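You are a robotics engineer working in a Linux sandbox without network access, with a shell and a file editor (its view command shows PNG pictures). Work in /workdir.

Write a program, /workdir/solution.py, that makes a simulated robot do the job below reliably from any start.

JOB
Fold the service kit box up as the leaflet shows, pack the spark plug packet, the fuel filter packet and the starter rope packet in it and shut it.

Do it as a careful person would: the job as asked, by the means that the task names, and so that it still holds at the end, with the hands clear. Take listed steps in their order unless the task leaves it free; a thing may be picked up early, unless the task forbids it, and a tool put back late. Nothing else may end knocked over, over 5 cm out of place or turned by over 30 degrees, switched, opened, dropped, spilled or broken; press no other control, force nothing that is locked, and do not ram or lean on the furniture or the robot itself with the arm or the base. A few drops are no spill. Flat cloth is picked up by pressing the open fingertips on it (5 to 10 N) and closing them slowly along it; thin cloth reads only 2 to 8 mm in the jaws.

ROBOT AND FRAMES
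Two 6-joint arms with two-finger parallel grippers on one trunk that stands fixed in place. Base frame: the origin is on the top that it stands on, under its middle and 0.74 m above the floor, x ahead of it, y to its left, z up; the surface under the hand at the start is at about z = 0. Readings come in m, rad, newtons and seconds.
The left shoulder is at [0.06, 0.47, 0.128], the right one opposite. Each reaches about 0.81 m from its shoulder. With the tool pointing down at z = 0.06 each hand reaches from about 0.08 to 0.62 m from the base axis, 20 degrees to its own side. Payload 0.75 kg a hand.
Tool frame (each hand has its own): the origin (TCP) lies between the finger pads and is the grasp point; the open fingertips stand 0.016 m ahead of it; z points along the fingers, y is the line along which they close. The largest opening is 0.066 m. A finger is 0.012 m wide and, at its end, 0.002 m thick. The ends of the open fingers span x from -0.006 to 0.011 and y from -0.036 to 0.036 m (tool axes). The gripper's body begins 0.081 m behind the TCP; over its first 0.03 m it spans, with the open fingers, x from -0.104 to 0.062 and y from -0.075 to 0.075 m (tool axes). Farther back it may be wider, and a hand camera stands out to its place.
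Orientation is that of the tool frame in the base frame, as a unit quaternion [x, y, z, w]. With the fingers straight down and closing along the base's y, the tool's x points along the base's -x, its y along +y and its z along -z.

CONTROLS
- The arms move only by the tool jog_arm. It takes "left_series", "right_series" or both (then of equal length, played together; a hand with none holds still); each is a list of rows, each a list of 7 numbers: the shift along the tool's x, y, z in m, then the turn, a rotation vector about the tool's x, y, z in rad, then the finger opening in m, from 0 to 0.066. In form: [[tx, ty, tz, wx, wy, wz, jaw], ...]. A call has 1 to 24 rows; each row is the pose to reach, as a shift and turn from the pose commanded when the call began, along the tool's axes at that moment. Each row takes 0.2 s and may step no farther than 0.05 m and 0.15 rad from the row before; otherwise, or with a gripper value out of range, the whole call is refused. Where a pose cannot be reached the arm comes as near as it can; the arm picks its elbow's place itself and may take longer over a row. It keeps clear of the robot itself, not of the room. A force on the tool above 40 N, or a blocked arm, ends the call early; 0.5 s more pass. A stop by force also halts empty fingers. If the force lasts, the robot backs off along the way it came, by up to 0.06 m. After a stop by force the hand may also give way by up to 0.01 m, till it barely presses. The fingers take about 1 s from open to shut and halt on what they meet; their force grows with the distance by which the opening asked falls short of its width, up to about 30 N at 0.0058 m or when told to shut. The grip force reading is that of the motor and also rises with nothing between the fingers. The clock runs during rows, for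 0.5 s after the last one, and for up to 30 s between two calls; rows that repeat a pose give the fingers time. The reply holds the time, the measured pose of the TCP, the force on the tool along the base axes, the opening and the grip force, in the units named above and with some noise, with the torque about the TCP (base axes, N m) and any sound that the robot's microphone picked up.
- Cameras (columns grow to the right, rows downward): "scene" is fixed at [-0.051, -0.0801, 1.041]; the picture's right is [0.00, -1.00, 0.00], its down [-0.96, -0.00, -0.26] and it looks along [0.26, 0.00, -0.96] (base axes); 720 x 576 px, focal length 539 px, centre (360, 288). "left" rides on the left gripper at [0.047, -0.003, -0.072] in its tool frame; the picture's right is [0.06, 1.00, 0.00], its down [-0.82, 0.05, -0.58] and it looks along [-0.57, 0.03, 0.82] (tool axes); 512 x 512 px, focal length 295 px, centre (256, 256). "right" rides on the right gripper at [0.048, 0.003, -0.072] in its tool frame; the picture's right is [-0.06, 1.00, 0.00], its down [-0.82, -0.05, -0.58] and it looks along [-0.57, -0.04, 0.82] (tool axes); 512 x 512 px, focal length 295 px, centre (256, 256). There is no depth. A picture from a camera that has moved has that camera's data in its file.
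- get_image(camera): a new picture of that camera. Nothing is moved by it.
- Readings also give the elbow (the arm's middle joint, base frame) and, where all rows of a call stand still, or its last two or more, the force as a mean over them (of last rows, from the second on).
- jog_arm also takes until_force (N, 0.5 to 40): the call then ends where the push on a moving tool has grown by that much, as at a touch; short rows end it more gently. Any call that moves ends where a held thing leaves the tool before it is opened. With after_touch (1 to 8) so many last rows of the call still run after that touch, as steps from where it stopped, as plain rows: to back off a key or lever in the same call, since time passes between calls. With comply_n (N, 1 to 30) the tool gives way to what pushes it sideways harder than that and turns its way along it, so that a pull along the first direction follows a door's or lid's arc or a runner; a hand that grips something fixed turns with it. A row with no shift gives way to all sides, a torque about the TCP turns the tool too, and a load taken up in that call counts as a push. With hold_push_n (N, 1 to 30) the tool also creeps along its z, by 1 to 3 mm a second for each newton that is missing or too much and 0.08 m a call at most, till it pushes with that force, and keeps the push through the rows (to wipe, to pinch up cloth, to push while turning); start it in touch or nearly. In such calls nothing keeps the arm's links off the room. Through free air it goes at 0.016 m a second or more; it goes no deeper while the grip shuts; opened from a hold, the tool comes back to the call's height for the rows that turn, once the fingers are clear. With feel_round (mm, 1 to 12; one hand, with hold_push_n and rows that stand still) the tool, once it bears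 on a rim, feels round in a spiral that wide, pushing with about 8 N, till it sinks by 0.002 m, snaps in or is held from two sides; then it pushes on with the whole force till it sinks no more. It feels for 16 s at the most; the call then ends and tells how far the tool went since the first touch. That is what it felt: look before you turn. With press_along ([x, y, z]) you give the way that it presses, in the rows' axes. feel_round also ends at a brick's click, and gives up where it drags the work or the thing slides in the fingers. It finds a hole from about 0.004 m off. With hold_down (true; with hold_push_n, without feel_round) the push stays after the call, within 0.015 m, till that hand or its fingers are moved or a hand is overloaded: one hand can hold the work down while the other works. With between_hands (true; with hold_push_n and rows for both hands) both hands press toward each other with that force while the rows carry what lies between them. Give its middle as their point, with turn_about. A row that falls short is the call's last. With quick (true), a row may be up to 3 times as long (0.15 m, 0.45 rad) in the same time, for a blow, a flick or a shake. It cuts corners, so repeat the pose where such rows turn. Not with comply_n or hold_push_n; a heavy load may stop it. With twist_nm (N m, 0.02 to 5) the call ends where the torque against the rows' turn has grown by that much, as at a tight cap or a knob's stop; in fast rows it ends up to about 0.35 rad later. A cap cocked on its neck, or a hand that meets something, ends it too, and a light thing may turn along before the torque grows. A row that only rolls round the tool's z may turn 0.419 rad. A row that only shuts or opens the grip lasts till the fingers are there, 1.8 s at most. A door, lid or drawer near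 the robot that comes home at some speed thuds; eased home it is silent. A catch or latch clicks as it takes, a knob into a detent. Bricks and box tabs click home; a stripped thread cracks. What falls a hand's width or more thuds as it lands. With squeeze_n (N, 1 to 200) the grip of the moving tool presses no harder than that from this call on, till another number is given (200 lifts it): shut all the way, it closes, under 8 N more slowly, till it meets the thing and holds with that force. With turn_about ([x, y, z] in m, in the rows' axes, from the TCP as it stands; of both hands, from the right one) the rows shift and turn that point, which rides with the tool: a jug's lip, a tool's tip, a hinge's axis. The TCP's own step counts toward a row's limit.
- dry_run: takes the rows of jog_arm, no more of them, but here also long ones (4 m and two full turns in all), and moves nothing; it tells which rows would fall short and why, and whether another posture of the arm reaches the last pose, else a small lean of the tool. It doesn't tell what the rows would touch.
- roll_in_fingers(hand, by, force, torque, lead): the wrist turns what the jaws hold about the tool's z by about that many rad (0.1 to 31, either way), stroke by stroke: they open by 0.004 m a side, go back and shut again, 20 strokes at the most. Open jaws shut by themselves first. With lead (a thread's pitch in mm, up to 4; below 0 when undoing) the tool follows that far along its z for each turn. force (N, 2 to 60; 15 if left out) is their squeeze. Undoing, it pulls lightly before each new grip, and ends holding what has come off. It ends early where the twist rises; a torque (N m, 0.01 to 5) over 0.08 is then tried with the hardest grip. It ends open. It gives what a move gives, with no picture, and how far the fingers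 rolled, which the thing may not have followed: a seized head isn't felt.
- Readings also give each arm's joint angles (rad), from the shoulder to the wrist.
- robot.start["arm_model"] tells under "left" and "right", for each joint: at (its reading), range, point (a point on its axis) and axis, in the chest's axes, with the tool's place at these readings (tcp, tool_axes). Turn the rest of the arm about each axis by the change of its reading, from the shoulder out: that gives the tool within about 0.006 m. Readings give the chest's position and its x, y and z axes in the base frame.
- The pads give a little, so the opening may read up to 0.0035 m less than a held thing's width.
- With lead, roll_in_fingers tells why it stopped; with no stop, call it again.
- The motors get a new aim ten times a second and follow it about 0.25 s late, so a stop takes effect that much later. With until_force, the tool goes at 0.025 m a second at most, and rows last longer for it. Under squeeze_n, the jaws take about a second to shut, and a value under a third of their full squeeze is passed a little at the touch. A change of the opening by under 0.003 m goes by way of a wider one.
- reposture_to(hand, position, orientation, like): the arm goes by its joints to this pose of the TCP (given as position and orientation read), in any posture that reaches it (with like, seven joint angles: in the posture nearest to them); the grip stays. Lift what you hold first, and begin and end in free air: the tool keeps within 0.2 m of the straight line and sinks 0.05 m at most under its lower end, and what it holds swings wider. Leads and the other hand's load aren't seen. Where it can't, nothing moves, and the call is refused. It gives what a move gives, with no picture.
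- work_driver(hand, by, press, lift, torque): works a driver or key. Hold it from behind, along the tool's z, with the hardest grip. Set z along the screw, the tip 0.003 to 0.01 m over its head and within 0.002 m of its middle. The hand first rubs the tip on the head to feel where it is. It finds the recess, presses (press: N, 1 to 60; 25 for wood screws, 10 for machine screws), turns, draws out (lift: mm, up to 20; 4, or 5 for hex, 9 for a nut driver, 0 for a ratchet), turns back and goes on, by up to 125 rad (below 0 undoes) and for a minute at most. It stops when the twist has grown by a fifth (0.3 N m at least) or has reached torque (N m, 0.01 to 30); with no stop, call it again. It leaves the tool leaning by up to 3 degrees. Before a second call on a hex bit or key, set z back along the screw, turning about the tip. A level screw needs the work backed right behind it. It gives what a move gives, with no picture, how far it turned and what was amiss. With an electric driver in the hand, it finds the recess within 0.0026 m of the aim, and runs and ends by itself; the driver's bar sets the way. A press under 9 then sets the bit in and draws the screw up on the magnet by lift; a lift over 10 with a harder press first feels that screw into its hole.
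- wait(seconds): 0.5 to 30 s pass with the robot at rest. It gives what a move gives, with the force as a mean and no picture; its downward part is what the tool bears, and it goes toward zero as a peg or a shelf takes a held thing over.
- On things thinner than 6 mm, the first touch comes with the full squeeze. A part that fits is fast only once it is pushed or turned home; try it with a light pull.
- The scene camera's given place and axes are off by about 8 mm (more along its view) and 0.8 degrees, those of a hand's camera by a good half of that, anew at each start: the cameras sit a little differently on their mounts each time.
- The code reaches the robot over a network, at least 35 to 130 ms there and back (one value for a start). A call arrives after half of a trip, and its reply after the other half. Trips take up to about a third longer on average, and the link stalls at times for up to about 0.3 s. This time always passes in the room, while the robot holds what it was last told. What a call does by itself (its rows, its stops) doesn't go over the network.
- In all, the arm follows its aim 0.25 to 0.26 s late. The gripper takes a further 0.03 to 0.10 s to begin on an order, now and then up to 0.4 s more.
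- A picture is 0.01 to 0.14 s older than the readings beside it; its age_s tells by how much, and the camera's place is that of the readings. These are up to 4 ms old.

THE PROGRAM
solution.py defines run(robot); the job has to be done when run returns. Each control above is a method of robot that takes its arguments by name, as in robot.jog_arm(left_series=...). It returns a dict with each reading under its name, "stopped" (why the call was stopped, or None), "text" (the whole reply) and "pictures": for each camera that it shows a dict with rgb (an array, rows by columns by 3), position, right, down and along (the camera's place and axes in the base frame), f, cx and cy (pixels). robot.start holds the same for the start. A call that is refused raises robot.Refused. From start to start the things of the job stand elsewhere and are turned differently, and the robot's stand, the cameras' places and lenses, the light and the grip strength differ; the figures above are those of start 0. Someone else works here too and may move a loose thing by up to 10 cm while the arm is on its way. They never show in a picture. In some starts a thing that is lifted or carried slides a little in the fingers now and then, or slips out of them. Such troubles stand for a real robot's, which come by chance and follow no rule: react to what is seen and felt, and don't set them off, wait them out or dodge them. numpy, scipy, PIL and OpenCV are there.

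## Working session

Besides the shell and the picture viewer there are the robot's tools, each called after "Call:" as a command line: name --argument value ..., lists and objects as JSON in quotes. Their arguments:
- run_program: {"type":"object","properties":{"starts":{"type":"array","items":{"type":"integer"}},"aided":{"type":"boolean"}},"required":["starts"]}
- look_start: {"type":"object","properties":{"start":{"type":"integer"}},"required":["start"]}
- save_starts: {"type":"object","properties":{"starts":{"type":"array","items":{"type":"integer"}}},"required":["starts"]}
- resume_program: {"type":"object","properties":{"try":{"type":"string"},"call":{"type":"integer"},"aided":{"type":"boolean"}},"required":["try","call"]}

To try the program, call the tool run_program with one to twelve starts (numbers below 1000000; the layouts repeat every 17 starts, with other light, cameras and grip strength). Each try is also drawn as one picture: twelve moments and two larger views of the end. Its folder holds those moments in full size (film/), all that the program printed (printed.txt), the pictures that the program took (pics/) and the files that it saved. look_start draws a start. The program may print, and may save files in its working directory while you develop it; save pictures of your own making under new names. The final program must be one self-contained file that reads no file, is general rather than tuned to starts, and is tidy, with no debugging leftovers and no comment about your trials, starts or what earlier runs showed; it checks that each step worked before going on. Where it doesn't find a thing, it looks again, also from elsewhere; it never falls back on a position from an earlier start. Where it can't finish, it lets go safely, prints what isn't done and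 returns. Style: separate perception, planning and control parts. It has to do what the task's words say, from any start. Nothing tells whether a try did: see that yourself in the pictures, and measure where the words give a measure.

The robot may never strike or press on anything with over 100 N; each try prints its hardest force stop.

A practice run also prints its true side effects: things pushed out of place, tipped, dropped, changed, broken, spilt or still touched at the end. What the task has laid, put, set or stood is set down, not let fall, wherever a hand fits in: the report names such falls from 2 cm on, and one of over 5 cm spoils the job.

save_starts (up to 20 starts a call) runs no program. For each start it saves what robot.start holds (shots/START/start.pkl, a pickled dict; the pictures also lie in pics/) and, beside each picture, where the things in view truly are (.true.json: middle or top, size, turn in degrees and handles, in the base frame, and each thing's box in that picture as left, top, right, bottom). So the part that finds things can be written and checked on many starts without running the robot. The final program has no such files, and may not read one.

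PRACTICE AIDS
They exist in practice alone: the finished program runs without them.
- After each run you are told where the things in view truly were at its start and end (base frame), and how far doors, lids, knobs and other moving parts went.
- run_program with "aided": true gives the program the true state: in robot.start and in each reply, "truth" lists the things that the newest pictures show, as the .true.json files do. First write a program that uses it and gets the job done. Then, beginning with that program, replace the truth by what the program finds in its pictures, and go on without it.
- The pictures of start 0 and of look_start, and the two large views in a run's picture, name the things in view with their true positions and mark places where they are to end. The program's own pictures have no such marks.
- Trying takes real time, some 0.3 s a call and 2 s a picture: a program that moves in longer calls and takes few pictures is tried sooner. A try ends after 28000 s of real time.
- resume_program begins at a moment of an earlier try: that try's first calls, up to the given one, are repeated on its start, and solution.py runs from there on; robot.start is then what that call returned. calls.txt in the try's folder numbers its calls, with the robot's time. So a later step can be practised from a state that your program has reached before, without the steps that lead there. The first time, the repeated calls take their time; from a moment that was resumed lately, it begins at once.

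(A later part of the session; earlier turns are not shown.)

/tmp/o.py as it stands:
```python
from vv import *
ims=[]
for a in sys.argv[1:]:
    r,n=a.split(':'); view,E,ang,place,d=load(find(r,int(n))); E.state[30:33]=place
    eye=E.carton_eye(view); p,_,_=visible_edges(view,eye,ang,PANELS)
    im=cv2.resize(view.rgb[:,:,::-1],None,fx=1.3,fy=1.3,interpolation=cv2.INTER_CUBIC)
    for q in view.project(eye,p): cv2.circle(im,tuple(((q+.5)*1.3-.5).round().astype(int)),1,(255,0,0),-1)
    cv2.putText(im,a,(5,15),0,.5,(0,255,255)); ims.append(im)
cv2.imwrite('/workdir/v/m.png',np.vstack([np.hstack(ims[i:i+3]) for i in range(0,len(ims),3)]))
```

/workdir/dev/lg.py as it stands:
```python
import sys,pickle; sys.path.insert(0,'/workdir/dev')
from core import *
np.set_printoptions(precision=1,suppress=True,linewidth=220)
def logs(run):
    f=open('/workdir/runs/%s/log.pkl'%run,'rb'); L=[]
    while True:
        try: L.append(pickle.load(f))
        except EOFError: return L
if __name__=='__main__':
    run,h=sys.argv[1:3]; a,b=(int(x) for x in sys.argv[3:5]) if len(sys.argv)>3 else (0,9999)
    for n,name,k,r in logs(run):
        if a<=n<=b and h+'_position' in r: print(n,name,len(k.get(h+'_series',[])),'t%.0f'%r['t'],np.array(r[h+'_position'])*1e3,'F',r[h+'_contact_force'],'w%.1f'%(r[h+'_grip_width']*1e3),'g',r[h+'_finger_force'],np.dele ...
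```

```bash
cd /workdir && sed -n 1,330p src/60_job.py
```

```text
# ======================================================================================
# Control: moving about and looking
# ======================================================================================


class Mover:
    """Moves the hands about the room."""

    def __init__(self, robot):
        self.estimator, self.room = Estimator(), Room()
        self.servo, self.planner = Servo(robot, self.estimator), Planner(self.room, self.estimator)
        self.held = None            # the hand that presses the carton down, and its pose on the carton
        self.packed = {}            # the packets in the carton, placed in its frame

    @property
    def carton(self):
        return self.estimator.carton

    @property
    def place(self):
        return table_place(self.carton)

    @property
    def angles(self):
        return self.estimator.angles

    def holding(self, hand):
        return bool(self.held) and self.held[0] == hand

    def obstacles(self, arms=()):
        """Balls for the carton, what is in it, and these arms."""
        return np.vstack([carton_balls(self.angles, table=self.carton)] + [packet_balls(packet, self.carton) for packet in self.packed.values()]
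                         + [arm_balls(hand, self.servo.joints(hand), self.servo.arms[hand].jaw) for hand in arms])

    def go(self, hand, point, load=0.0, may_park=True):
        """Take a hand through free air to a waypoint; the other hand makes room if it has to."""
        def way():
            return self.planner.transit(hand, self.servo.joints(hand), goal, (self.servo.arms[hand].jaw, point.jaw), self.obstacles([other]), load)

        goal, other = solve_joints(hand, point.pose), OTHER[hand]
        self.servo.synchronise(hand)
        may_park = may_park and not self.holding(other)
        if may_park and gap_between(arm_balls(hand, goal, JAW_OPEN), arm_balls(other, self.servo.joints(other), JAW_OPEN)) < 0.04:
            self.park(other)
        rows = way()
        if rows is None and may_park:
            self.park(other)
            rows = way()
        if rows is None:
            raise NoWay("the %s hand has no free way" % hand)
        self.servo.follow({hand: [(q, point.jaw, NO_FORCE) for q in rows]}, free=not load)

    def park(self, hand):
        if self.holding(hand):
            self.let_go()
        if np.abs(self.servo.tool(hand) - Planner.PARKED[hand]).max() > 0.08:
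            self.go(hand, Waypoint(Planner.PARKED[hand], JAW_OPEN), may_park=False)

    def play(self, hand, waypoints, step=0.01, **options):
        """Follow waypoints given in the carton's frame."""
        braced = self.holding(OTHER[hand]) and options.get("onward", False)
        self.servo.move(hand, placed(self.carton, waypoints), step, 0.14, braced=braced, **options)

    def let_go(self):
        if self.held:
            hand, self.held = self.held[0], None
            here = self.servo.tool(hand)
            self.servo.move(hand, [(here, None), (raised(here, 0.004), None), (withdrawn(raised(here, 0.004), HOVER), None)], 0.012)

    def back_off(self, hand):
        """Ease the fingers open and draw them out of whatever they are at."""
        self.servo.carrying, jaw = False, min(self.servo.arms[hand].jaw + 0.014, JAW_OPEN)
        for distance, height in ((0.0, 0.0), (0.03, 0.005), (0.0, 0.045)):
            with contextlib.suppress(Trouble):
                self.servo.move(hand, [(withdrawn(raised(self.servo.tool(hand), height), distance), jaw)], 0.01, squeeze_n=200)


class Observer(Mover):
    """Keeps the estimates of the carton and the other things true to the pictures."""

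    SURVEY = [(0.16, 0.34), (0.16, 0.08), (0.42, 0.46), (0.42, 0.16), (0.62, 0.2), (0.32, -0.1), (0.62, 0.45), (0.2, -0.3), (0.1, 0.12)]

    def __init__(self, robot):
        super().__init__(robot)
        self.views = {camera: self.servo.view(camera, picture) for camera, picture in robot.start["pictures"].items()}
        self.calibrated = False

    def see(self, camera):
        self.views[camera] = self.servo.view(camera)
        return self.views[camera]

    def look(self, camera, scans=None):
        """Refine the carton's estimate by a new picture; gives the fit, or None if the picture does not bear the estimate out."""
        fit = self.estimator.fit_carton(self.see(camera), scans)
        if fit.good:
            self.estimator.accept(fit)
        self.note_packets(self.views[camera])
        return fit if fit.good else None

    def look_at(self, point, distance, tried, hands=HANDS, panels=()):
        """Point a free hand's camera at point, otherwise than from the poses tried, and so that the folds of these panels
        show well; gives that hand."""
        options = []
        for hand, stretch in itertools.product(hands, (1, 1.5)):
            if self.holding(hand):
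                continue
            poses, costs = self.planner.viewpoints(hand, point, distance * stretch, self.obstacles(self.held[:1] if self.held else ()))
            costs = costs + stretch + 0.25 * np.abs(solve_joints(hand, poses) - self.servo.joints(hand)).max(-1)
            for before in tried:
                costs += 2.5 * np.exp(-((poses - before) ** 2).sum((1, 2)) / 1.5)
            options += [(costs[k] - sum(np.log(self.estimator.sensitivity(self.views[hand], poses[k], name) + 100) for name in panels)
                         / max(len(panels), 1), hand, poses[k]) for k in np.argsort(costs)[:30]]
        for _, hand, T in sorted(options, key=lambda option: option[0])[:4]:
            with contextlib.suppress(NoWay):
                self.go(hand, Waypoint(T, JAW_OPEN))
                tried.append(T)
                return hand
        if not self.held:
            raise Trouble("no hand can look there")
        self.let_go()
        return self.look_at(point, distance, tried, hands, panels)

    # ---- the carton ----

    def find_carton(self, spread=(0.13, 0.13, 50 * DEG)):
        """Seek the carton round about its last place, first from afar."""
        place, tried = self.place, []
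        for attempt in range(6):
            camera = self.look_at(np.r_[place[:2], 0], 0.2, tried) if attempt else "scene"
            if self.look(camera):
                return
            fit = seek_carton(self.estimator, self.views[camera], place - spread, place + spread)
            if fit.good and fit.matched > 80:
                self.estimator.accept(fit)
                return
        raise Trouble("the carton is nowhere to be seen")

    def measure(self, scans):
        """Find the folds of panels that may lie anywhere in their ranges; tells whether all of them showed."""
        tried = []
        for name in scans:
            self.estimator.expect_folds(folded(name, fold_of(self.angles, name)), 0.15)
        for attempt in range(4):
            middles = [transform(panel_pose(self.angles, name), lifted(PANELS[name].outline.mean(0), 0.0)) for name in scans]
            fit = self.look(self.look_at(transform(self.carton, np.mean(middles, 0)), 0.11, tried, panels=scans), scans)
            if fit:
                scans = {name: limits for name, limits in scans.items() if name in fit.unseen or self.estimator.doubt(name) > 2 * DEG}
            elif attempt:
                with contextlib.suppress(Trouble):
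                    self.find_carton()
            else:
                self.estimator.loosen(0.012, 0.1)
            if not scans:
                return True
        return False

    # ---- the other things ----

    def note_packets(self, view):
        """Take over from a picture the packets that it shows better than before, or elsewhere; gives what it shows."""
        found = find_packets(view, self.estimator.eye(view)) if self.calibrated and not self.servo.carrying else {}
        for name, packet in found.items():
            known = self.packet(name)
            if known is None or packet.doubt < ROUGH and (packet.doubt < known.doubt + 0.001
                                                          or np.linalg.norm((packet.place - known.place)[:2]) > 0.02 + 3 * packet.doubt):
                self.put_on_record(name, packet)
        return found

    def packet(self, name):
        """A packet as placed in the base frame, or None."""
        if name in self.packed:
            return self.packed[name]._replace(place=table_place(self.carton @ table_pose(*self.packed[name].place)))
        return self.room.packets.get(name)

    def put_on_record(self, name, packet):
        self.forget(name)
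        local = table_place(inverse(self.carton) @ table_pose(*packet.place))
        if abs(local[0]) < HALF_WIDTH and abs(local[1]) < HALF_DEPTH and self.angles["inner wall"] > 60 * DEG:
            self.packed[name] = packet._replace(place=local)
        else:
            self.room.packets[name] = packet

    def forget(self, name):
        self.packed.pop(name, None)
        self.room.packets.pop(name, None)

    def sight_packet(self, name):
        """Look at a packet from nearby, seeking it all over the table if need be."""
        spots, tried = [np.array(spot) for spot in self.SURVEY], []
        self.note_packets(self.see("scene"))
        for _ in range(len(spots) + 8):
            known = self.packet(name)
            if known is None and not spots:
                break
            with contextlib.suppress(Trouble):
                hand = self.look_at(np.r_[known.place[:2] if known else spots.pop(0), 0.01], 0.12 if known else 0.2, tried if known else [])
                seen = self.note_packets(self.see(hand)).get(name)
                if seen and seen.doubt < 0.008:
                    self.put_on_record(name, seen)
                    return
                if seen:
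                    self.put_on_record(name, seen)
                elif known and len(tried) % 2 == 0:
                    self.forget(name)
                    spots.insert(0, known.place[:2])
        raise Trouble("the %s packet is nowhere to be seen" % name)

    # ---- at the start ----

    def get_bearings(self):
        """Find everything, and learn from the flat blank how the arms and cameras are out of true."""
        views = list(self.views.values())
        for hand in HANDS:
            self.servo.synchronise(hand)
            self.servo.move(hand, [(Planner.PARKED[hand], JAW_OPEN)], 0.035, free=True)
        views.append(self.see("scene"))
        self.room.leaflet = find_leaflet(self.estimator, views)
        self.estimator.place_carton((0.22, -0.08, 0), 0.02, 0.1)
        self.find_carton((0.24, 0.34, np.pi))
        for hand in HANDS:
            views += self._calibrate(hand)
        self.calibrated = True
        self.room.leaflet = find_leaflet(self.estimator, views)
        for spot in self.SURVEY[:4]:
            with contextlib.suppress(Trouble):
                views.append(self.see(self.look_at(np.r_[spot, 0], 0.2, [])))
        trinkets = []
        for view in views[3:]:
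            self.note_packets(view)
            trinkets += find_trinkets(view, self.estimator.eye(view))
        for name in PACKETS:
            if self.packet(name) is None:
                self.sight_packet(name)
        for place in trinkets[::-1]:
            if all(np.linalg.norm(place - other) > gap for other, gap in
                   [(self.packet("spark plug").place[:2], 0.06)] + [(other, 0.025) for other in self.room.trinkets]):
                self.room.trinkets.append(place)

    def _calibrate(self, hand):
        views, tried, mounted = [], [], False
        spots = [transform(self.carton, [x, y, 0]) for x, y in ((-0.07, 0), (0.07, 0), (0, -0.08), (0, 0.13))]
        spots = sorted(spots, key=lambda spot: np.linalg.norm(spot - SHOULDER[hand]))
        for attempt in range(8):
            with contextlib.suppress(Trouble):
                view = self.see(self.look_at(spots[attempt % 2], (0.17, 0.12)[len(views) > 1], tried, [hand]))
                fingers = self.estimator.fit_fingers(view)
                if not mounted and fingers.share > 0.8:
                    self.estimator.accept(fingers)
                    mounted = True
                fit = self.estimator.fit_carton(view)
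                if fit.good and fit.share > 0.7:
                    self.estimator.accept(fit)
                    views.append(view)
                else:
                    self.find_carton()
            if mounted and len(views) >= 4:
                break
        self.park(hand)
        if len(views) < 2:
            raise Trouble("the %s camera does not show the carton" % hand)
        return views


# ======================================================================================
# Control: the job
# ======================================================================================


class Worker(Observer):
    """Does single steps on the carton and the packets."""

    def hover(self, hand, point):
        """Take a hand to a waypoint over the carton, and see that the carton is still there."""
        before = self.place
        self.go(hand, placed(self.carton, [point])[0])
        self.estimator.loosen(0.002, 0.015, 0.01)
        sure = self.look(hand)
        if not sure:
            self.find_carton()
        if Planner.effort(Planner.moves(before, self.place)) > 0.018:
            raise Moved("the carton has moved")
        if not sure:
            self.go(hand, placed(self.carton, [point])[0])

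    def miss(self, hand, point):
        """How far the tool is from a waypoint, along the carton's axes."""
        return transform(inverse(self.carton) @ self.servo.tool(hand), TIP) - transform(point.pose, TIP)

    @contextlib.contextmanager
    def touching(self, hand):
        try:
            yield
        except Trouble:
            self.back_off(hand)
            raise

    # ---- holding the carton down ----

    def press(self, hand, point):
        """Touch down lightly, then press from the height that was felt; gives the waypoint at that height."""
        self.play(hand, [Waypoint(raised(point.pose, 0.007), point.jaw), Waypoint(point.pose, point.jaw),
                         Waypoint(point.pose, point.jaw, -5 * EZ)], 0.006)
        felt = self.miss(hand, point)[2]
        if abs(felt) > 0.006:
            raise Trouble("the %s hand did not come down on the card" % hand)
        point = point._replace(pose=raised(point.pose, felt))
        self.play(hand, [point._replace(force=-5 * EZ), point], onward=True)
        return point

    def hold(self, hand, T):
        self.hover(hand, Waypoint(raised(T, HOVER), 0.045))
        with self.touching(hand):
            self.play(hand, [Waypoint(raised(T, 0.014), 0.0)], free=True)
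            self.press(hand, Waypoint(T, 0.0, bracing(NO_FORCE)))
        self.held = hand, T

    # ---- strokes ----

    def take_stance(self, stance):
        hand = stance.hand
        if not (self.holding(OTHER[hand]) and np.allclose(self.held[1], stance.hold) and self.servo.arms[OTHER[hand]].exact):
            self.let_go()
            self.park(hand)
            self.hold(OTHER[hand], stance.hold)
        self.hover(hand, stance.stroke.legs["hover"][0])

    def perform(self, step, stance):
        """Play the stroke, and measure what has come of it."""
        try:
            with self.touching(stance.hand):
```

```bash
cd /workdir && sed -n 330,600p src/60_job.py; cat dev/d.py; cat dev/an.py
```

```text
            with self.touching(stance.hand):
                getattr(self, "_" + step.kind)(stance.hand, stance.stroke.legs)
            self.estimator.expect_folds({name: angle for name, angle in step.shapes[-1].items() if angle != step.shapes[0][name]}, 0.06)
        finally:
            self.estimator.loosen(0.005, 0.04, 0.03)
            if step.kind == "shut":
                self.let_go()
                self.measure_lid()
            else:
                self.measure(scans_after(step))

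    def measure_lid(self):
        """The lid is either down, or it has sprung open along with the back wall."""
        self.estimator.expect_folds({"back wall": 90 * DEG, "lid": 90 * DEG, "flap": 88 * DEG}, 0.04)
        if not self.measure({"lid": (65 * DEG, 100 * DEG)}):
            self.estimator.expect_folds({"back wall": 45 * DEG, "lid": 35 * DEG, "flap": 55 * DEG}, 0.1)
            self.measure({"back wall": (20 * DEG, 95 * DEG), "lid": (-3 * DEG, 80 * DEG), "flap": (-30 * DEG, 110 * DEG)})

    def _lift(self, hand, legs):
        self.play(hand, legs["hover"] + legs["reach"][:1])
        self.play(hand, legs["reach"][1:], 0.003, onward=True)
        self.play(hand, legs["work"], onward=True)
        self.play(hand, legs["leave"], onward=True)

    def _fold(self, hand, legs):
        self.play(hand, legs["reach"])
        self.play(hand, legs["work"], 0.006, onward=True)
        self.play(hand, legs["back"] + legs["leave"], onward=True)

    def _pinch(self, hand, legs):
        self.play(hand, legs["reach"])
        if np.linalg.norm(self.miss(hand, legs["reach"][-1])) > 0.009:
            raise Trouble("the fingers did not get round the card")
        self.servo.grip(hand, 0.0, squeeze_n=12)
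        self.play(hand, legs["work"])
        self.play(hand, legs["back"], onward=True)
        self.play(hand, legs["leave"], squeeze_n=200)

    def _roll(self, hand, legs):
        self.play(hand, legs["reach"])
        self.play(hand, legs["work"], 0.004, onward=True)
        self.servo.grip(hand, 0.0)
        here = inverse(self.carton) @ self.servo.tool(hand)
        self.play(hand, [point._replace(pose=here) for point in legs["tuck"]], onward=True)
        self.play(hand, legs["leave"], onward=True)

    def _latch(self, hand, legs):
        self.play(hand, legs["reach"], 0.008)
        self.play(hand, legs["work"], onward=True)
        self.play(hand, legs["leave"], onward=True)

    def _shut(self, hand, legs):
        self.play(hand, legs["reach"])
        self.play(hand, legs["work"], onward=True)
        self.play(hand, legs["tuck"], 0.005, onward=True)
        if self.miss(hand, legs["tuck"][-1])[2] > 0.0045:
            raise Trouble("the flap has come down on the front wall")
        self.play(hand, legs["home"], 0.005, onward=True)
        self.play(hand, legs["leave"], onward=True)

    # ---- sliding the carton ----

    def slide(self, goal):
        """Slide the carton to the planner's place number goal, in legs with a look after each."""
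        self.let_go()
        for _ in range(16):
            here = self.place
            route = self.planner.route(self.angles, here, goal)
            efforts = np.r_[0, np.cumsum(self.planner.effort(np.diff(route, axis=0)))]
            if efforts[-1] < 0.016:
                return
            room = self.planner.carton_clearance(self.angles, route[efforts < 0.2]).min()
            hand, handle, count = self.planner.slide_grip(self.angles, route[efforts < np.interp(room, [0.01, 0.05], [0.11, 0.22])])
            if hand is None:
                raise Trouble("no hand can slide the carton")
            self.park(OTHER[hand])
            with contextlib.suppress(Moved):
                self.hover(hand, handle.hover)
                try:
                    with self.touching(hand):
                        self._drag(hand, handle, route[:count] + np.outer(np.linspace(1, 0, count), Planner.moves(here, self.place)))
                finally:
                    if not self.look(hand):
                        self.find_carton()

    def _drag(self, hand, handle, route):
        grip = handle.grip
        if handle.pinch:
            self.play(hand, [grip])
            self.servo.grip(hand, 0.0)
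            carried = Waypoint(raised(grip.pose, 0.002), 0.0)
        else:
            carried = self.press(hand, grip)
        try:
            self.servo.move(hand, [placed(T, [carried])[0] for T in table_pose(*route.T)], 0.014, 0.1, onward=True)
        finally:
            self.estimator.place_carton(table_place(self.servo.tool(hand) @ inverse(grip.pose)), 0.008, 0.06)
        self.play(hand, [Waypoint(grip.pose, grip.jaw), handle.hover], 0.012)

    # ---- carrying packets ----

    def carry(self, name, goals, costs):
        """Take a packet to one of the goals (poses), or part of the way there."""
        self.let_go()
        if self.packet(name) is None or self.packet(name).doubt > 0.02:
            self.sight_packet(name)
        for _ in range(5):
            packet = self.packet(name)
            self.forget(name)
            plan = self.planner.carry(packet, goals, costs, self.obstacles())
            self.put_on_record(name, packet)
            if plan is None:
                raise Trouble("no hand can carry the %s packet" % name)
            hand, grasp, width, goal = plan
            self.park(OTHER[hand])
            self.go(hand, Waypoint(withdrawn(table_pose(*packet.place) @ grasp, 0.07), JAW_OPEN))
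            seen = self.note_packets(self.see(hand)).get(name)
            if not seen or seen.doubt > 0.008:
                self.sight_packet(name)
                if np.linalg.norm((self.packet(name).place - packet.place)[:2]) > 0.004:
                    continue
                seen = self.packet(name)
                self.go(hand, Waypoint(withdrawn(table_pose(*packet.place) @ grasp, 0.07), JAW_OPEN))
            turn = wrap(2 * (seen.place[2] - packet.place[2])) / 2
            self.put_on_record(name, seen)
            if np.linalg.norm((seen.place - packet.place)[:2]) < 0.015 and abs(turn) < 12 * DEG and seen.size == packet.size:
                start = raised(table_pose(*seen.place[:2], packet.place[2] + turn), CARD * (name in self.packed))
                return self._transfer(name, hand, start @ grasp, goal @ grasp, width, packet._replace(place=table_place(goal), doubt=0.01))
        raise Trouble("the %s packet does not lie still" % name)

    def _transfer(self, name, hand, start, goal, width, arrived):
        wide, narrow = (min(width + extra, JAW_OPEN) for extra in (0.02, 0.008))
        heights = [0.07 if gap_between(balls_of(T[None, :3, 3], 0.06), self.obstacles()) < 0 else 0.03 for T in (start, goal)]
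        self.forget(name)
        with self.touching(hand):
            self.servo.move(hand, [(withdrawn(start, 0.035), wide), (withdrawn(start, 0.008), wide), (start, wide)], 0.009)
            self.servo.grip(hand, 0.0, squeeze_n=18)
            if abs(self.servo.arms[hand].jaw - width - 0.001) > 0.007:
                raise Trouble("the fingers have missed the %s packet" % name)
            self.servo.carrying = True
            self.servo.move(hand, [(raised(start, heights[0]), 0.0)], 0.012)
            try:
                self.go(hand, Waypoint(raised(goal, heights[1]), 0.0), load=arrived.size[0] / 2 - 0.01)
            except NoWay:
                goal, arrived = start, arrived._replace(doubt=ROUGH)
            self.servo.move(hand, [(raised(goal, 0.012), 0.0)], 0.01)
            self.servo.move(hand, [(goal, 0.0), (goal, 0.0, -4 * EZ), (goal, 0.0, -4 * EZ)], 0.004, onward=True)
            if self.servo.arms[hand].jaw < width - 0.008:
                raise Trouble("the %s packet has slipped out" % name)
            self.servo.carrying, here = False, self.servo.tool(hand)
            self.servo.move(hand, [(here, narrow)] * 3 + [(raised(here, 0.07), narrow), (raised(here, 0.08), JAW_OPEN)], 0.012, squeeze_n=200)
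        self.put_on_record(name, arrived)
        seen = self.note_packets(self.see(hand)).get(name)
        if not seen or seen.doubt > 0.008:
            self.sight_packet(name)


class Job(Worker):
    """Decides from what is seen which step is due, till the box is shut."""

    ASIDE = 0.37        # beyond this y, a packet is out of the way of the folding
    PARKING = table_pose(*np.array(list(itertools.product((0.33, 0.42, 0.5), (0.44, 0.53), np.arange(12) * np.pi / 6))).T)

    def __init__(self, robot):
        super().__init__(robot)
        self.tries, self.shunned, self.done = Counter(), [], False

    @property
    def latched(self):
        return self.servo.clicks >= 2

    def work(self):
        self.get_bearings()
        troubles = 0
        while not self.done:
            try:
                self.next_step()
            except Trouble as trouble:
                troubles += 1
                print("Trying again, as %s." % trouble)
                if troubles > 30:
                    raise
                self.let_go()

    def attempt(self, what, limit):
        self.tries[what] += 1
        if self.tries[what] > limit:
            raise Stuck("%s has been tried too often" % what[1])

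    def next_step(self):
        moves = [] if self.packed else next_moves(self.angles, self.tries, self.latched)
        astray = [name for name in PACKETS if name not in self.packed and (self.packet(name) is None or self.packet(name).place[1] < self.ASIDE)]
        unpacked = [name for name in PACKETS if name not in self.packed or not in_carton(self.packed[name])]
        if self.angles["lid"] > 84 * DEG:
            self.done = True
        elif moves and astray:
            name = min(astray, key=lambda name: self.tries["aside", name])
            self.attempt(("aside", name), 8)
            self.carry(name, self.PARKING, 0.5 * np.linalg.norm(self.PARKING[:, :2, 3] - [0.33, 0.44], axis=1))
        elif moves:
            self.fold(moves)
        elif unpacked:
            self.attempt(("pack", unpacked[0]), 8)
            self.estimator.loosen(0.002, 0.015)
            self.find_carton()
            goals, costs = slots(unpacked[0])
            self.carry(unpacked[0], self.carton @ goals, costs)
        else:
            self.fold([(shut_step, "lid")])

    def fold(self, moves):
        """Make the move that goes best from here, or slide the carton to where some do."""
        options = [(Choices(maker(self.angles, name)), (maker, name)) for maker, name in moves]
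        arrived = self.shunned and Planner.effort(Planner.moves(self.shunned[-1], self.place)) < 0.03
        stances = [self.planner.stance(choices, self.carton, self.held, self.tries[move]) for choices, move in options]
        stance, (choices, move) = max(zip(stances, options), key=lambda pair: pair[0].score + 0.3 * (pair[1][1][0] is fold_step))
        if stance.score > (0.2 if arrived else 0.4):
            self.take_stance(stance)
            self.attempt(move, 7)
            self.shunned = self.shunned[-1:]
            self.perform(choices.step, stance)
            return
        self.attempt(("slide", "sliding the carton"), 24)
        self.let_go()
        for enough in (0.4, 0.2):
            goal = self.planner.best_place(self.angles, self.place, self.agenda(options), self.shunned + [self.place], enough)
            if goal is not None:
                self.shunned.append(self.planner.places[goal])
                return self.slide(goal)
        self.shunned.append(self.place)
        raise Trouble("no place suits the next step")

    def agenda(self, options):
        """The groups of tasks that are due, as far ahead as is worth planning for."""
        angles, tries, latched = self.angles, Counter(self.tries), self.latched
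        for _ in range(3):
            tasks = [[choices] + ([Choices(fold_step(choices.step.shapes[-1], name))] if maker is lift_step else [])
                     for choices, (maker, name) in options]
            yield tasks
            before, kind = angles, options[0][0].step.kind
            for task in tasks:
                angles = {**angles, **{name: angle for name, angle in task[-1].step.shapes[-1].items() if angle != before[name]}}
            if kind == "shut":
                return
            latched = latched or kind in ("roll", "latch")
            options = [(Choices(maker(angles, name)), (maker, name)) for maker, name in next_moves(angles, tries, latched) or [(shut_step, "lid")]]

    def clear_away(self):
        with contextlib.suppress(Trouble):
            self.let_go()
        for hand in HANDS + HANDS:
            with contextlib.suppress(Trouble):
                self.park(hand)

    def undone(self):
        folding = not self.packed and next_moves(self.angles, self.tries, self.latched)
        return ", ".join(["folding the box up"] * bool(folding) + ["packing the %s packet" % name for name in PACKETS if name not in self.packed]
                         + ["shutting the box"] * (not self.done))


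def run(robot):
    job = Job(robot)
    try:
        job.work()
    except (Trouble, Stuck) as trouble:
        print("Giving up, as %s." % trouble)
    job.clear_away()
    print("Not done: %s." % job.undone() if job.undone() else "The box is folded, packed and shut.")
# dev wrapper round Job: logs against the truth, saves views and snapshots
import sys,pickle,os,time,glob,traceback
import core
from core import *
np.set_printoptions(precision=0,suppress=True,linewidth=250)
SHORT=lambda k:''.join(w[0] for w in k.split()).upper() if ' ' in k else k
class Proxy:
    def __init__(s,r,n=0):
        s._r=r; s.start=r.start; s.Refused=r.Refused; s.n=n; s.t=0; s.truth={}; s.log=open('log.pkl','ab'); s.take(r.start)
    def take(s,r):
        s.t=r.get('t',s.t)
        for t in r.get('truth') or []: s.truth[t['name'].replace('service kit box ','').replace('lid wing','wing').replace('lid flap','flap')]=dict(t,n=s.n)
    def __getattr__(s,name):
        def f(**k):
            s.n+=1
            try: r=getattr(s._r,name)(**k)
            except s.Refused as e: print('   [%d] REFUSED'%s.n,name,str(e)[:150]); raise
            s.take(r)
            for key in r:
                if not key.startswith(('left_','right_','chest','stopped')) and 'joints allow' not in key and 'stops so far' not in key and key not in('text','t','truth','pictures','taken'): print('   [%d]'%s.n,key[:150],str(r[key])[:100])
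            if r['stopped']: print('   [%d] STOP'%s.n,r['stopped'][:110])
            pickle.dump((s.n,name,k,{a:b for a,b in r.items() if a not in('pictures','text')}),s.log); s.log.flush()
            return r
        return f
class D(Job):
    def __init__(s,robot,snap=None):
        st=pickle.load(open('/workdir/runs/%s/snap%d.pkl'%snap,'rb')) if snap else None
        s.r=Proxy(robot,st['n'] if st else 0)
        if st: s.r.start=dict(s.r.start,pictures={})
        Job.__init__(s,s.r); s.resumed=bool(st)
        if st:
            s.estimator.__dict__.update(st['E']); s.room.__dict__.update(st['room']); s.r.truth=st['truth']; s.servo.clicks=st['clicks']
            for h in HANDS: s.servo.arms[h].__dict__.update(st['arms'][h])
            s.__dict__.update(st['job']); s.views={c:View(c,*a) for c,a in st['views'].items()}
    def pack(s,v):
        g=v.given; return dict(rgb=v.rgb,position=g[:3,3],right=g[:3,0],down=g[:3,1],along=g[:3,2],f=v.f,cx=v.centre[0]+.5,cy=v.centre[1]+.5),v.joints,v.tool
    def snap(s):
        pickle.dump(dict(n=s.r.n,E=s.estimator.__dict__,room=s.room.__dict__,truth=s.r.truth,clicks=s.servo.clicks,arms={h:s.servo.arms[h].__dict__ for h in HANDS},
            job={k:v for k,v in s.__dict__.items() if k not in('r','estimator','room','servo','planner','views','resumed')},views={c:s.pack(s.views[c]) for c in HANDS}),open('snap%d.pkl'%s.r.n,'wb'))
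    def say(s,*a): print('%d t%d c%d'%(s.r.n,s.r.t,time.process_time()),*a,flush=True)
    def get_bearings(s):
        if s.resumed: return
        Job.get_bearings(s); T=s.r.truth; e=lambda p,k:(np.array(p[:2])-T[k]['centre'][:2])*1e3 if k in T and p is not None else None
        s.say('BEARINGS box',s.place*[1e3,1e3,1/DEG],s.err(),'leaf',e(s.room.leaflet,'box leaflet'),*[(k[:4],(p.place[:2]*1e3).round().tolist(),str(e(p.place,k+' packet'))) for k,p in s.room.packets.items()],'tips',*[p*1e3 for p in s.room.trinkets])
    def err(s):
        b=s.r.truth.get('service kit box'); return b and 'e%s'%(Planner.moves(np.array([*b['centre'][:2],b['yaw']*DEG]),s.place)*[1e3,1e3,1/DEG])+(' tilt%d'%b['tilt'] if b['tilt']>2 else '')
    def folds(s):
        T=s.r.truth; out=[]
        for k,a in s.angles.items():
            t=T.get(k,{}).get('now'); a=a/DEG
            if abs(a)>2.5 or abs(t or 0)>2.5: out.append('%s%.0f'%(SHORT(k),a)+('' if t is None or abs(t-a)<2.5 else '(%s%.0f)'%('' if T[k]['n']==s.r.n else '~',t)))
        return ' '.join(out)
    def see(s,cam):
        v=Job.see(s,cam); cv2.imwrite('c%03d_%s.jpg'%(s.r.n,cam),v.rgb[:,:,::-1],[1,95]); p=s.pack(v); p[0].pop('rgb')
        pickle.dump(dict(p=p,cam=cam,E=s.estimator.__dict__,truth=s.r.truth),open('w%03d.pkl'%s.r.n,'wb')); return v
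    def look(s,cam,scans=None):
        f=Job.look(s,cam,scans)
        d=pickle.load(open('w%03d.pkl'%s.r.n,'rb')); d.update(scans=scans); pickle.dump(d,open('w%03d.pkl'%s.r.n,'wb'))
        if not f: s.say('   look failed',cam,list(scans or ''))
        elif f.unseen: s.say('   unseen',f.unseen)
        return f
    def next_step(s):
        s.snap(); Job.next_step(s)
    def perform(s,step,st):
        n=s.r.n
        try: Job.perform(s,step,st)
        finally: s.say(step.kind.upper(),SHORT(step.panel),'@%d'%n,st.hand[0],'%.2f/%.2f'%(st.score,st.stroke.cost),'->',s.folds(),s.err())
    def slide(s,goal):
        s.say('SLIDE',s.place*[1e3,1e3,1/DEG],'->',s.planner.places[goal]*[1e3,1e3,1/DEG]); Job.slide(s,goal)
    def _drag(s,hand,handle,route):
        Job._drag(s,hand,handle,route); s.say('   drag',hand[0],'pinch'*handle.pinch,s.place*[1e3,1e3,1/DEG])
    def _transfer(s,name,hand,start,goal,width,arrived):
        n=s.r.n; Job._transfer(s,name,hand,start,goal,width,arrived); p=s.packed.get(name) or s.room.packets.get(name); t=s.r.truth.get(name+' packet')
        s.say('CARRY',name,'@%d'%n,hand[0],'lean%.0f'%(np.arccos(-start[2,2])/DEG),start[:2,3]*1e3,'->','in'*(name in s.packed),p.place*[1e3,1e3,1/DEG],t and (s.packet(name).place[:2]-t['centre'][:2])*1e3)
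    def sight_packet(s,name):
        s.say('   sight',name); Job.sight_packet(s,name)
    def find_carton(s,*a):
        n=s.r.n; Job.find_carton(s,*a)
        if s.r.n>n+1: s.say('   found carton',s.err())
def go(robot,snap=None,cls=D):
    core.Job=lambda r:cls(r,snap)
    try: core.run(robot)
    except Exception: print(traceback.format_exc()[-1500:])
# an.py run a b [hands]: fingertips and forces in the box frame, with the true folds
from lg import *
import glob
np.set_printoptions(precision=0,suppress=True,linewidth=250)
SHORT=lambda k:''.join(w[0] for w in k.split()).upper() if ' ' in k else k
nm=lambda t:t['name'].replace('service kit box ','').replace('lid wing','wing').replace('lid flap','flap')
def est(run,n):
    ws=sorted(glob.glob('/workdir/runs/%s/w*.pkl'%run)); ws=[w for w in ws if int(w[-7:-4])<=n] or ws[:1]
    E=Estimator(); E.__dict__.update(pickle.load(open(ws[-1],'rb'))['E']); return E
def report(run,a,b,hands=None):
    last={}; prev={}
    for n,name,k,r in logs(run):
        T={nm(t):t for t in r.get('truth') or []}; ch=[]
        for key,t in T.items():
            if 'now' in t and abs(t['now']-last.get(key,0))>1.5: ch.append('%s%.0f'%(SHORT(key),t['now'])); last[key]=t['now']
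        if 'service kit box' in T: box=T['service kit box']
        if not(a<=n<=b) or 'left_position' not in r: continue
        E=est(run,n); C=E.carton; out=[]
        for h in HANDS:
            if (hands and h[0] not in hands) or (not hands and h+'_series' not in k): continue
            P=pose(r[h+'_position'],Rotation.from_quat(r[h+'_orientation']).as_matrix()); q=np.delete(r[h+'_joint angles'],2)
            L=inverse(C)@E.corrected(h,q,P); w=r[h+'_grip_width']
            tips=[transform(L,fingertip(s,w))*1e3 for s in ((1,-1) if w>.004 else (0,))]
            out.append('%s%d %s F%s'%(h[0],len(k.get(h+'_series',[])),''.join(map(str,tips)),-C[:3,:3].T@r[h+'_contact_force']))
        mv=(inverse(C)@table_pose(*box['centre'][:2],box['yaw']*DEG)); mv=table_place(mv)*[1e3,1e3,1/DEG]
        print(n,' | '.join(out),'box%s'%mv,('tilt%d'%box['tilt'])*(box['tilt']>1),' '.join(ch),(r['stopped'] or '')[8:40],r.get('heard') or '')
if __name__=='__main__': report(sys.argv[1],int(sys.argv[2]),int(sys.argv[3]),*sys.argv[4:])
```

```bash
cd /workdir && cat dev/ts2.py && cat dev/lg.py | head -20 && cat dev/dv.py && cat build.sh && cat runs/065_start6/printed.txt | cut -c1-220
```

```text
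# ts2.py runs... : redo the logged scans
from o import *
import glob,time
SHORT=lambda k:''.join(w[0] for w in k.split()).upper() if ' ' in k else k
def loadw(f):
    d=pickle.load(open(f,'rb')); E=Estimator(); E.__dict__.update(d['E']); p,j,t=d['p']
    p=dict(p,rgb=cv2.imread(f.replace('/w','/c',3).replace('/corkdir','/workdir')[:-4]+'_%s.jpg'%d['cam'])[:,:,::-1]); return View(d['cam'],p,j,t),E,d
FRONTS={"front wall": (-3, 97), "wall top": (0, 99), "inner wall": (-3, 125)}; LIDS={"back wall":(20,96),"lid":(-3,100),"flap":(20,110)}

if __name__=='__main__':
  only=sys.argv[1]
  for run in sys.argv[2:]:
    S=[]; last=-9
    for f in sorted(glob.glob('/workdir/runs/%s/w*.pkl'%run)):
        d=pickle.load(open(f,'rb')); sc=d.get('scans'); n=int(f[-7:-4])
        if not sc: continue
        if 'inner wall' in sc: sc={k:np.array(v)*DEG for k,v in FRONTS.items()}
        if 'lid' in sc: sc={k:np.array(v)*DEG for k,v in LIDS.items()}
        if only!='all' and only not in sc or only=='all' and 'inner wall' in sc: continue
        if n>last+3: S=[]
        last=n
        view,E,d=loadw(f); t=time.time(); r=E.fit_carton(view,sc); S.append((view,E.carton_eye(view,r.state))); folds,(b,rv)=scan_folds(S,E.angles,sc)
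        E.expect_folds(folds,.06); fit=E.fit_carton(view); t=time.time()-t; E.accept(fit)
        T=d['truth']; e={k:E.angles[k]/DEG-T[k]['now'] for k in sc}
        bad=[k for k in e if abs(e[k])>(30 if k in('wall top','inner wall') else 4)] or ('inner wall' in e and abs(sum(e.values()))>4)
        if bad or b-rv<10 or not fit.good or only!='all': print(run[-1],n,len(S),'%.2f'%r.share,'%.2f'%fit.share,'%.0f-%.0f'%(b,rv),*['%s%.0f(%.0f)'%(SHORT(k),E.angles[k]/DEG,T[k]['now']) for k in sc],'BAD'*bool(bad))
import sys,pickle; sys.path.insert(0,'/workdir/dev')
from core import *
np.set_printoptions(precision=1,suppress=True,linewidth=220)
def logs(run):
    f=open('/workdir/runs/%s/log.pkl'%run,'rb'); L=[]
    while True:
        try: L.append(pickle.load(f))
        except EOFError: return L
if __name__=='__main__':
    run,h=sys.argv[1:3]; a,b=(int(x) for x in sys.argv[3:5]) if len(sys.argv)>3 else (0,9999)
    for n,name,k,r in logs(run):
        if a<=n<=b and h+'_position' in r: print(n,name,len(k.get(h+'_series',[])),'t%.0f'%r['t'],np.array(r[h+'_position'])*1e3,'F',r[h+'_contact_force'],'w%.1f'%(r[h+'_grip_width']*1e3),'g',r[h+'_finger_force'],np.delete(r[h+'_joint angles'],2).round(2).tolist(),r['stopped'] or '')
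# dv.py run:n ... : overlay with the TRUE folds (pose refined)
from ts2 import *
ims=[]
for a in sys.argv[1:]:
    r,n=a.split(':'); view,E,d=loadw(glob.glob('/workdir/runs/%s*/w%03d.pkl'%(r,int(n)))[0])
    E.expect_folds({k:t['now']*DEG for k,t in d['truth'].items() if k in PANELS and 'now' in t},.002); f=E.fit_carton(view); E.accept(f)
    ims.append(draw(view,E.carton_eye(view,E.state),E.angles,a+' %.0f %.2f'%f[2:4],1.0))
sheet(ims)
#!/bin/bash
cd /workdir; cat src/[0-9]*.py > dev/core.py
6 t6 c3    look failed scene []
35 t81 c14 BEARINGS box [ 193. -173.  145.] e[-1.  0. -0.] leaf [ 1. -2.] ('fuel', [93.0, 72.0], '[-1. -2.]') ('spar', [299.0, 129.0], '[ 4. -0.]') ('star', [346.0, 34.0], '[ 2. -4.]') tips [224. 432.] [184. 352.]
46 t109 c15 CARRY starter rope @38 l lean0 [345.  41.] ->  [326. 442.  -0.] [5. 1.]
56 t131 c16 CARRY fuel filter @48 l lean0 [96. 78.] ->  [414. 444. 179.] [ 5. -0.]
66 t151 c17    sight spark plug
69 t153 c18 CARRY spark plug @58 l lean0 [298. 125.] ->  [327. 527.  64.] [8. 1.]
82 t180 c20 LIFT LS @76 r 0.92/0.00 -> LS6 e[-0. -0.  0.]
   [87] STOP stopped in row 21 (right hand): the force on the tool passed its limit at 40 N (the readings are from after th
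93 t204 c23    unseen {'left front ear', 'left side', 'left back ear'}
95 t210 c24    unseen {'left front ear', 'left side', 'left back ear'}
97 t215 c24 FOLD LS @85 r 1.01/0.03 -> LS76 LFE-14 LBE-14 e[-1. -1. -0.]
Trying again, as the arm stopped in row 21 (right hand): the force on the tool passed its limit at 40 N (the readings are from after the stop); the commanded pose is now the measured one.
112 t247 c26 FOLD LS @107 r 1.08/0.00 -> LS84 LFE-35 LBE-34 e[-0. -1. -0.]
129 t288 c28 LIFT RS @123 r 0.75/0.13 -> LS85 LFE-35 LBE-34 e[ 1. -1. -0.]
137 t305 c30 LIFT RS @131 r 0.89/0.13 -> LS85 LFE-36 LBE-34 RS26 e[ 0. -1.  0.]
   [151] STOP stopped in row 20 (right hand): the force on the tool passed its limit at 40 N (the readings are from after th
157 t355 c32    unseen {'right front ear', 'right back ear', 'right side'}
159 t359 c32    look failed right ['right side', 'right back ear', 'right front ear']
162 t363 c33 FOLD RS @149 r 0.59/0.13 -> LS85 LFE-35 LBE-35 RS75(78) RFE-15 RBE-3(-16) e[-1.  0.  0.]
Trying again, as the arm stopped in row 20 (right hand): the force on the tool passed its limit at 40 N (the readings are from after the stop); the commanded pose is now the measured one.
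180 t406 c35    unseen {'right front ear', 'right back ear', 'right side'}
182 t410 c36 FOLD RS @175 r 0.94/0.10 -> LS85 LFE-35 LBE-35 RS86 RFE-35 RBE-35 e[-1. -1. -1.]
200 t452 c41 PINCH RBE @192 r 1.00/0.00 -> LS85 LFE-35 LBE-35 RS86 RFE-35 RBE84 e[-0.  0. -0.]
210 t478 c44 PINCH LBE @202 r 0.99/0.00 -> LS84 LFE-35 LBE85 RS86 RFE-35 RBE85 e[-0. -1. -1.]
211 t481 c53 SLIDE [ 197. -165.  147.] -> [ 240.   40. -170.]
218 t509 c54    drag r pinch [ 232.    2. -178.]
226 t526 c56    drag l pinch [ 238.   40. -170.]
244 t567 c60 PINCH LFE @236 l 1.00/0.00 -> LS85 LFE85 LBE86 RS85 RFE-35 RBE84 e[ 1. -1. -1.]
261 t609 c62 PINCH RFE @253 l 0.88/0.10 -> LS85 LFE84 LBE86 RS87 RFE81 RBE83 e[ 2. -2. -1.]
278 t648 c64 LIFT IW @272 l 1.00/0.00 -> WT6 IW7 LS86 LFE85 LBE86 RS86 RFE81 RBE83 e[ 3.  0. -1.]
294 t686 c66 FOLD IW @288 l 0.76/0.12 -> FW69(48) WT8(47) IW8(11) LS85 LFE84 LBE86 RS85 RFE82 RBE84 e[ 2. -3.  0.]
302 t706 c67    unseen {'front wall', 'inner wall'}
304 t711 c68 FOLD IW @296 l 0.99/0.12 -> FW37 WT34(41) IW17(9) LS85 LFE84 LBE86 RS84 RFE81 RBE84 e[ 1. -0.  0.]
   [318] STOP stopped in row 10 (left hand): the held thing left the tool; the commanded pose is now the measured one
325 t758 c70 ROLL IW @315 l 0.82/0.12 -> FW59(51) WT65(55) IW23(45) LS86 LFE88(84) LBE86 RS88 RFE88(84) RBE84 e[1. 5. 0.]
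330 t767 c71    look failed right []
344 t793 c72 ROLL IW @337 l 0.81/0.12 -> FW89 WT86(77) IW93(102) LS88 LFE85(90) LBE86 RS86 RFE85(90) RBE85 e[ 2.  0. -0.]
   [348] heard click, click
351 t807 c74 LATCH IW @346 l 0.94/0.04 -> FW89 WT84(87) IW96(92) LS89 LFE84(90) LBE85 RS86(89) RFE85(90) RBE85 e[2. 0. 0.]
   [363] STOP stopped in row 9 (right hand): the force on the tool passed its limit at 40 N (the readings are from after the
369 t844 c76 LIFT LW @361 r 0.91/0.00 -> FW90 WT87 IW93 LS88 LFE84(~90) LBE86 RS87 RFE85(90) RBE83 e[-0. -1. -1.]
Trying again, as the arm stopped in row 9 (right hand): the force on the tool passed its limit at 40 N (the readings are from after the stop); the commanded pose is now the measured one.
385 t876 c78 LIFT LW @379 r 0.91/0.00 -> FW90 WT87 IW92 LS89 LFE84(~90) LBE86 LW27 RS88 RFE85(90) RBE83 e[-0. -1.  0.]
393 t899 c81 FOLD LW @388 r 0.88/0.10 -> FW90 WT87 IW92 LS89 LFE84(~90) LBE86 LW90 RS88 RFE85(90) RBE83 e[ 1. -1.  0.]
408 t930 c84 LIFT RW @402 r 0.86/0.00 -> FW89 WT89 IW91 LS89 LFE84(~90) LBE86 LW90 RS89 RFE84(~90) RBE84 RW16 e[ 2.  0. -0.]
415 t946 c85 FOLD RW @410 r 1.00/0.00 -> FW89 WT89 IW91 LS89 LFE83(~90) LBE86 LW90 RS89 RFE84(90) RBE84 RW91 e[ 2.  0. -1.]
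432 t982 c87 LIFT flap @424 r 0.54/0.15 -> FW89 WT89 IW91 LS89 LFE83(~90) LBE86 LW89 RS89 RFE84(90) RBE84 RW92 e[ 1. -0. -0.]
442 t1005 c88 LIFT flap @434 r 0.65/0.15 -> FW89 WT89 IW91 LS89 LFE83(~90) LBE87 LW89 RS89 RFE84(90) RBE84 RW92 e[ 0. -1.  0.]
452 t1028 c90 LIFT flap @444 r 0.60/0.29 -> FW89 WT89 IW91 LS89 LFE83(~90) LBE86 LW89 RS89 RFE84(90) RBE84 RW92 e[ 0. -1. -1.]
460 t1047 c91 LIFT flap @454 r 0.68/0.15 -> FW89 WT89 IW91 LS89 LFE83(~90) LBE86 LW89 RS90 RFE84(90) RBE84 RW92 e[ 0. -1. -1.]
468 t1063 c93 LIFT flap @462 r 0.70/0.29 -> FW89 WT89 IW91 LS89 LFE83(~90) LBE86 LW89 RS90 RFE84(90) RBE84 RW92 e[ 1. -1. -1.]
476 t1079 c94 LIFT flap @470 r 0.82/0.29 -> FW89 WT89 IW91 flap38 LS89 LFE83(~90) LBE86 LW89 RS90 RFE84(90) RBE84 RW92 e[-0. -2. -1.]
490 t1107 c96 FOLD flap @485 r 0.73/0.04 -> FW89 WT90(87) IW91 flap59 LS88 LFE84(~90) LBE85 LW90 RS90 RFE84(~90) RBE84 RW92 e[ 0. -2. -1.]
491 t1110 c98 SLIDE [ 221.   45. -171.] -> [ 220.  -60. -140.]
499 t1135 c99    drag r pinch [ 221.  -61. -140.]
517 t1177 c101 PINCH BW @509 r 0.94/0.00 -> FW89 WT84(87) IW95(92) BW35 flap58 LS89 LFE81(~90) LBE86 LW90 RS90 RFE86(~90) RBE85 RW91 e[ 0. -1.  0.]
532 t1217 c103 CARRY starter rope @524 l lean16 [326. 448.] -> in [ -7.   4. -91.] [0. 0.]
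544 t1245 c105 CARRY fuel filter @535 l lean16 [420. 445.] -> in [ 48.   1. -90.] [-0. -0.]
557 t1277 c106 CARRY spark plug @549 l lean0 [326. 531.] -> in [-56.   4. -90.] [ 1. -0.]
573 t1310 c109 SHUT lid @564 r 0.62/0.03 -> FW89 WT87(91) IW93(88) BW91 lid87(57) flap88(80) LS89 LFE83(90) LBE86 LW90 RS89 RFE84(~90) RBE85 RW90 e[ 1. -1. -1.]
The box is folded, packed and shut.
```

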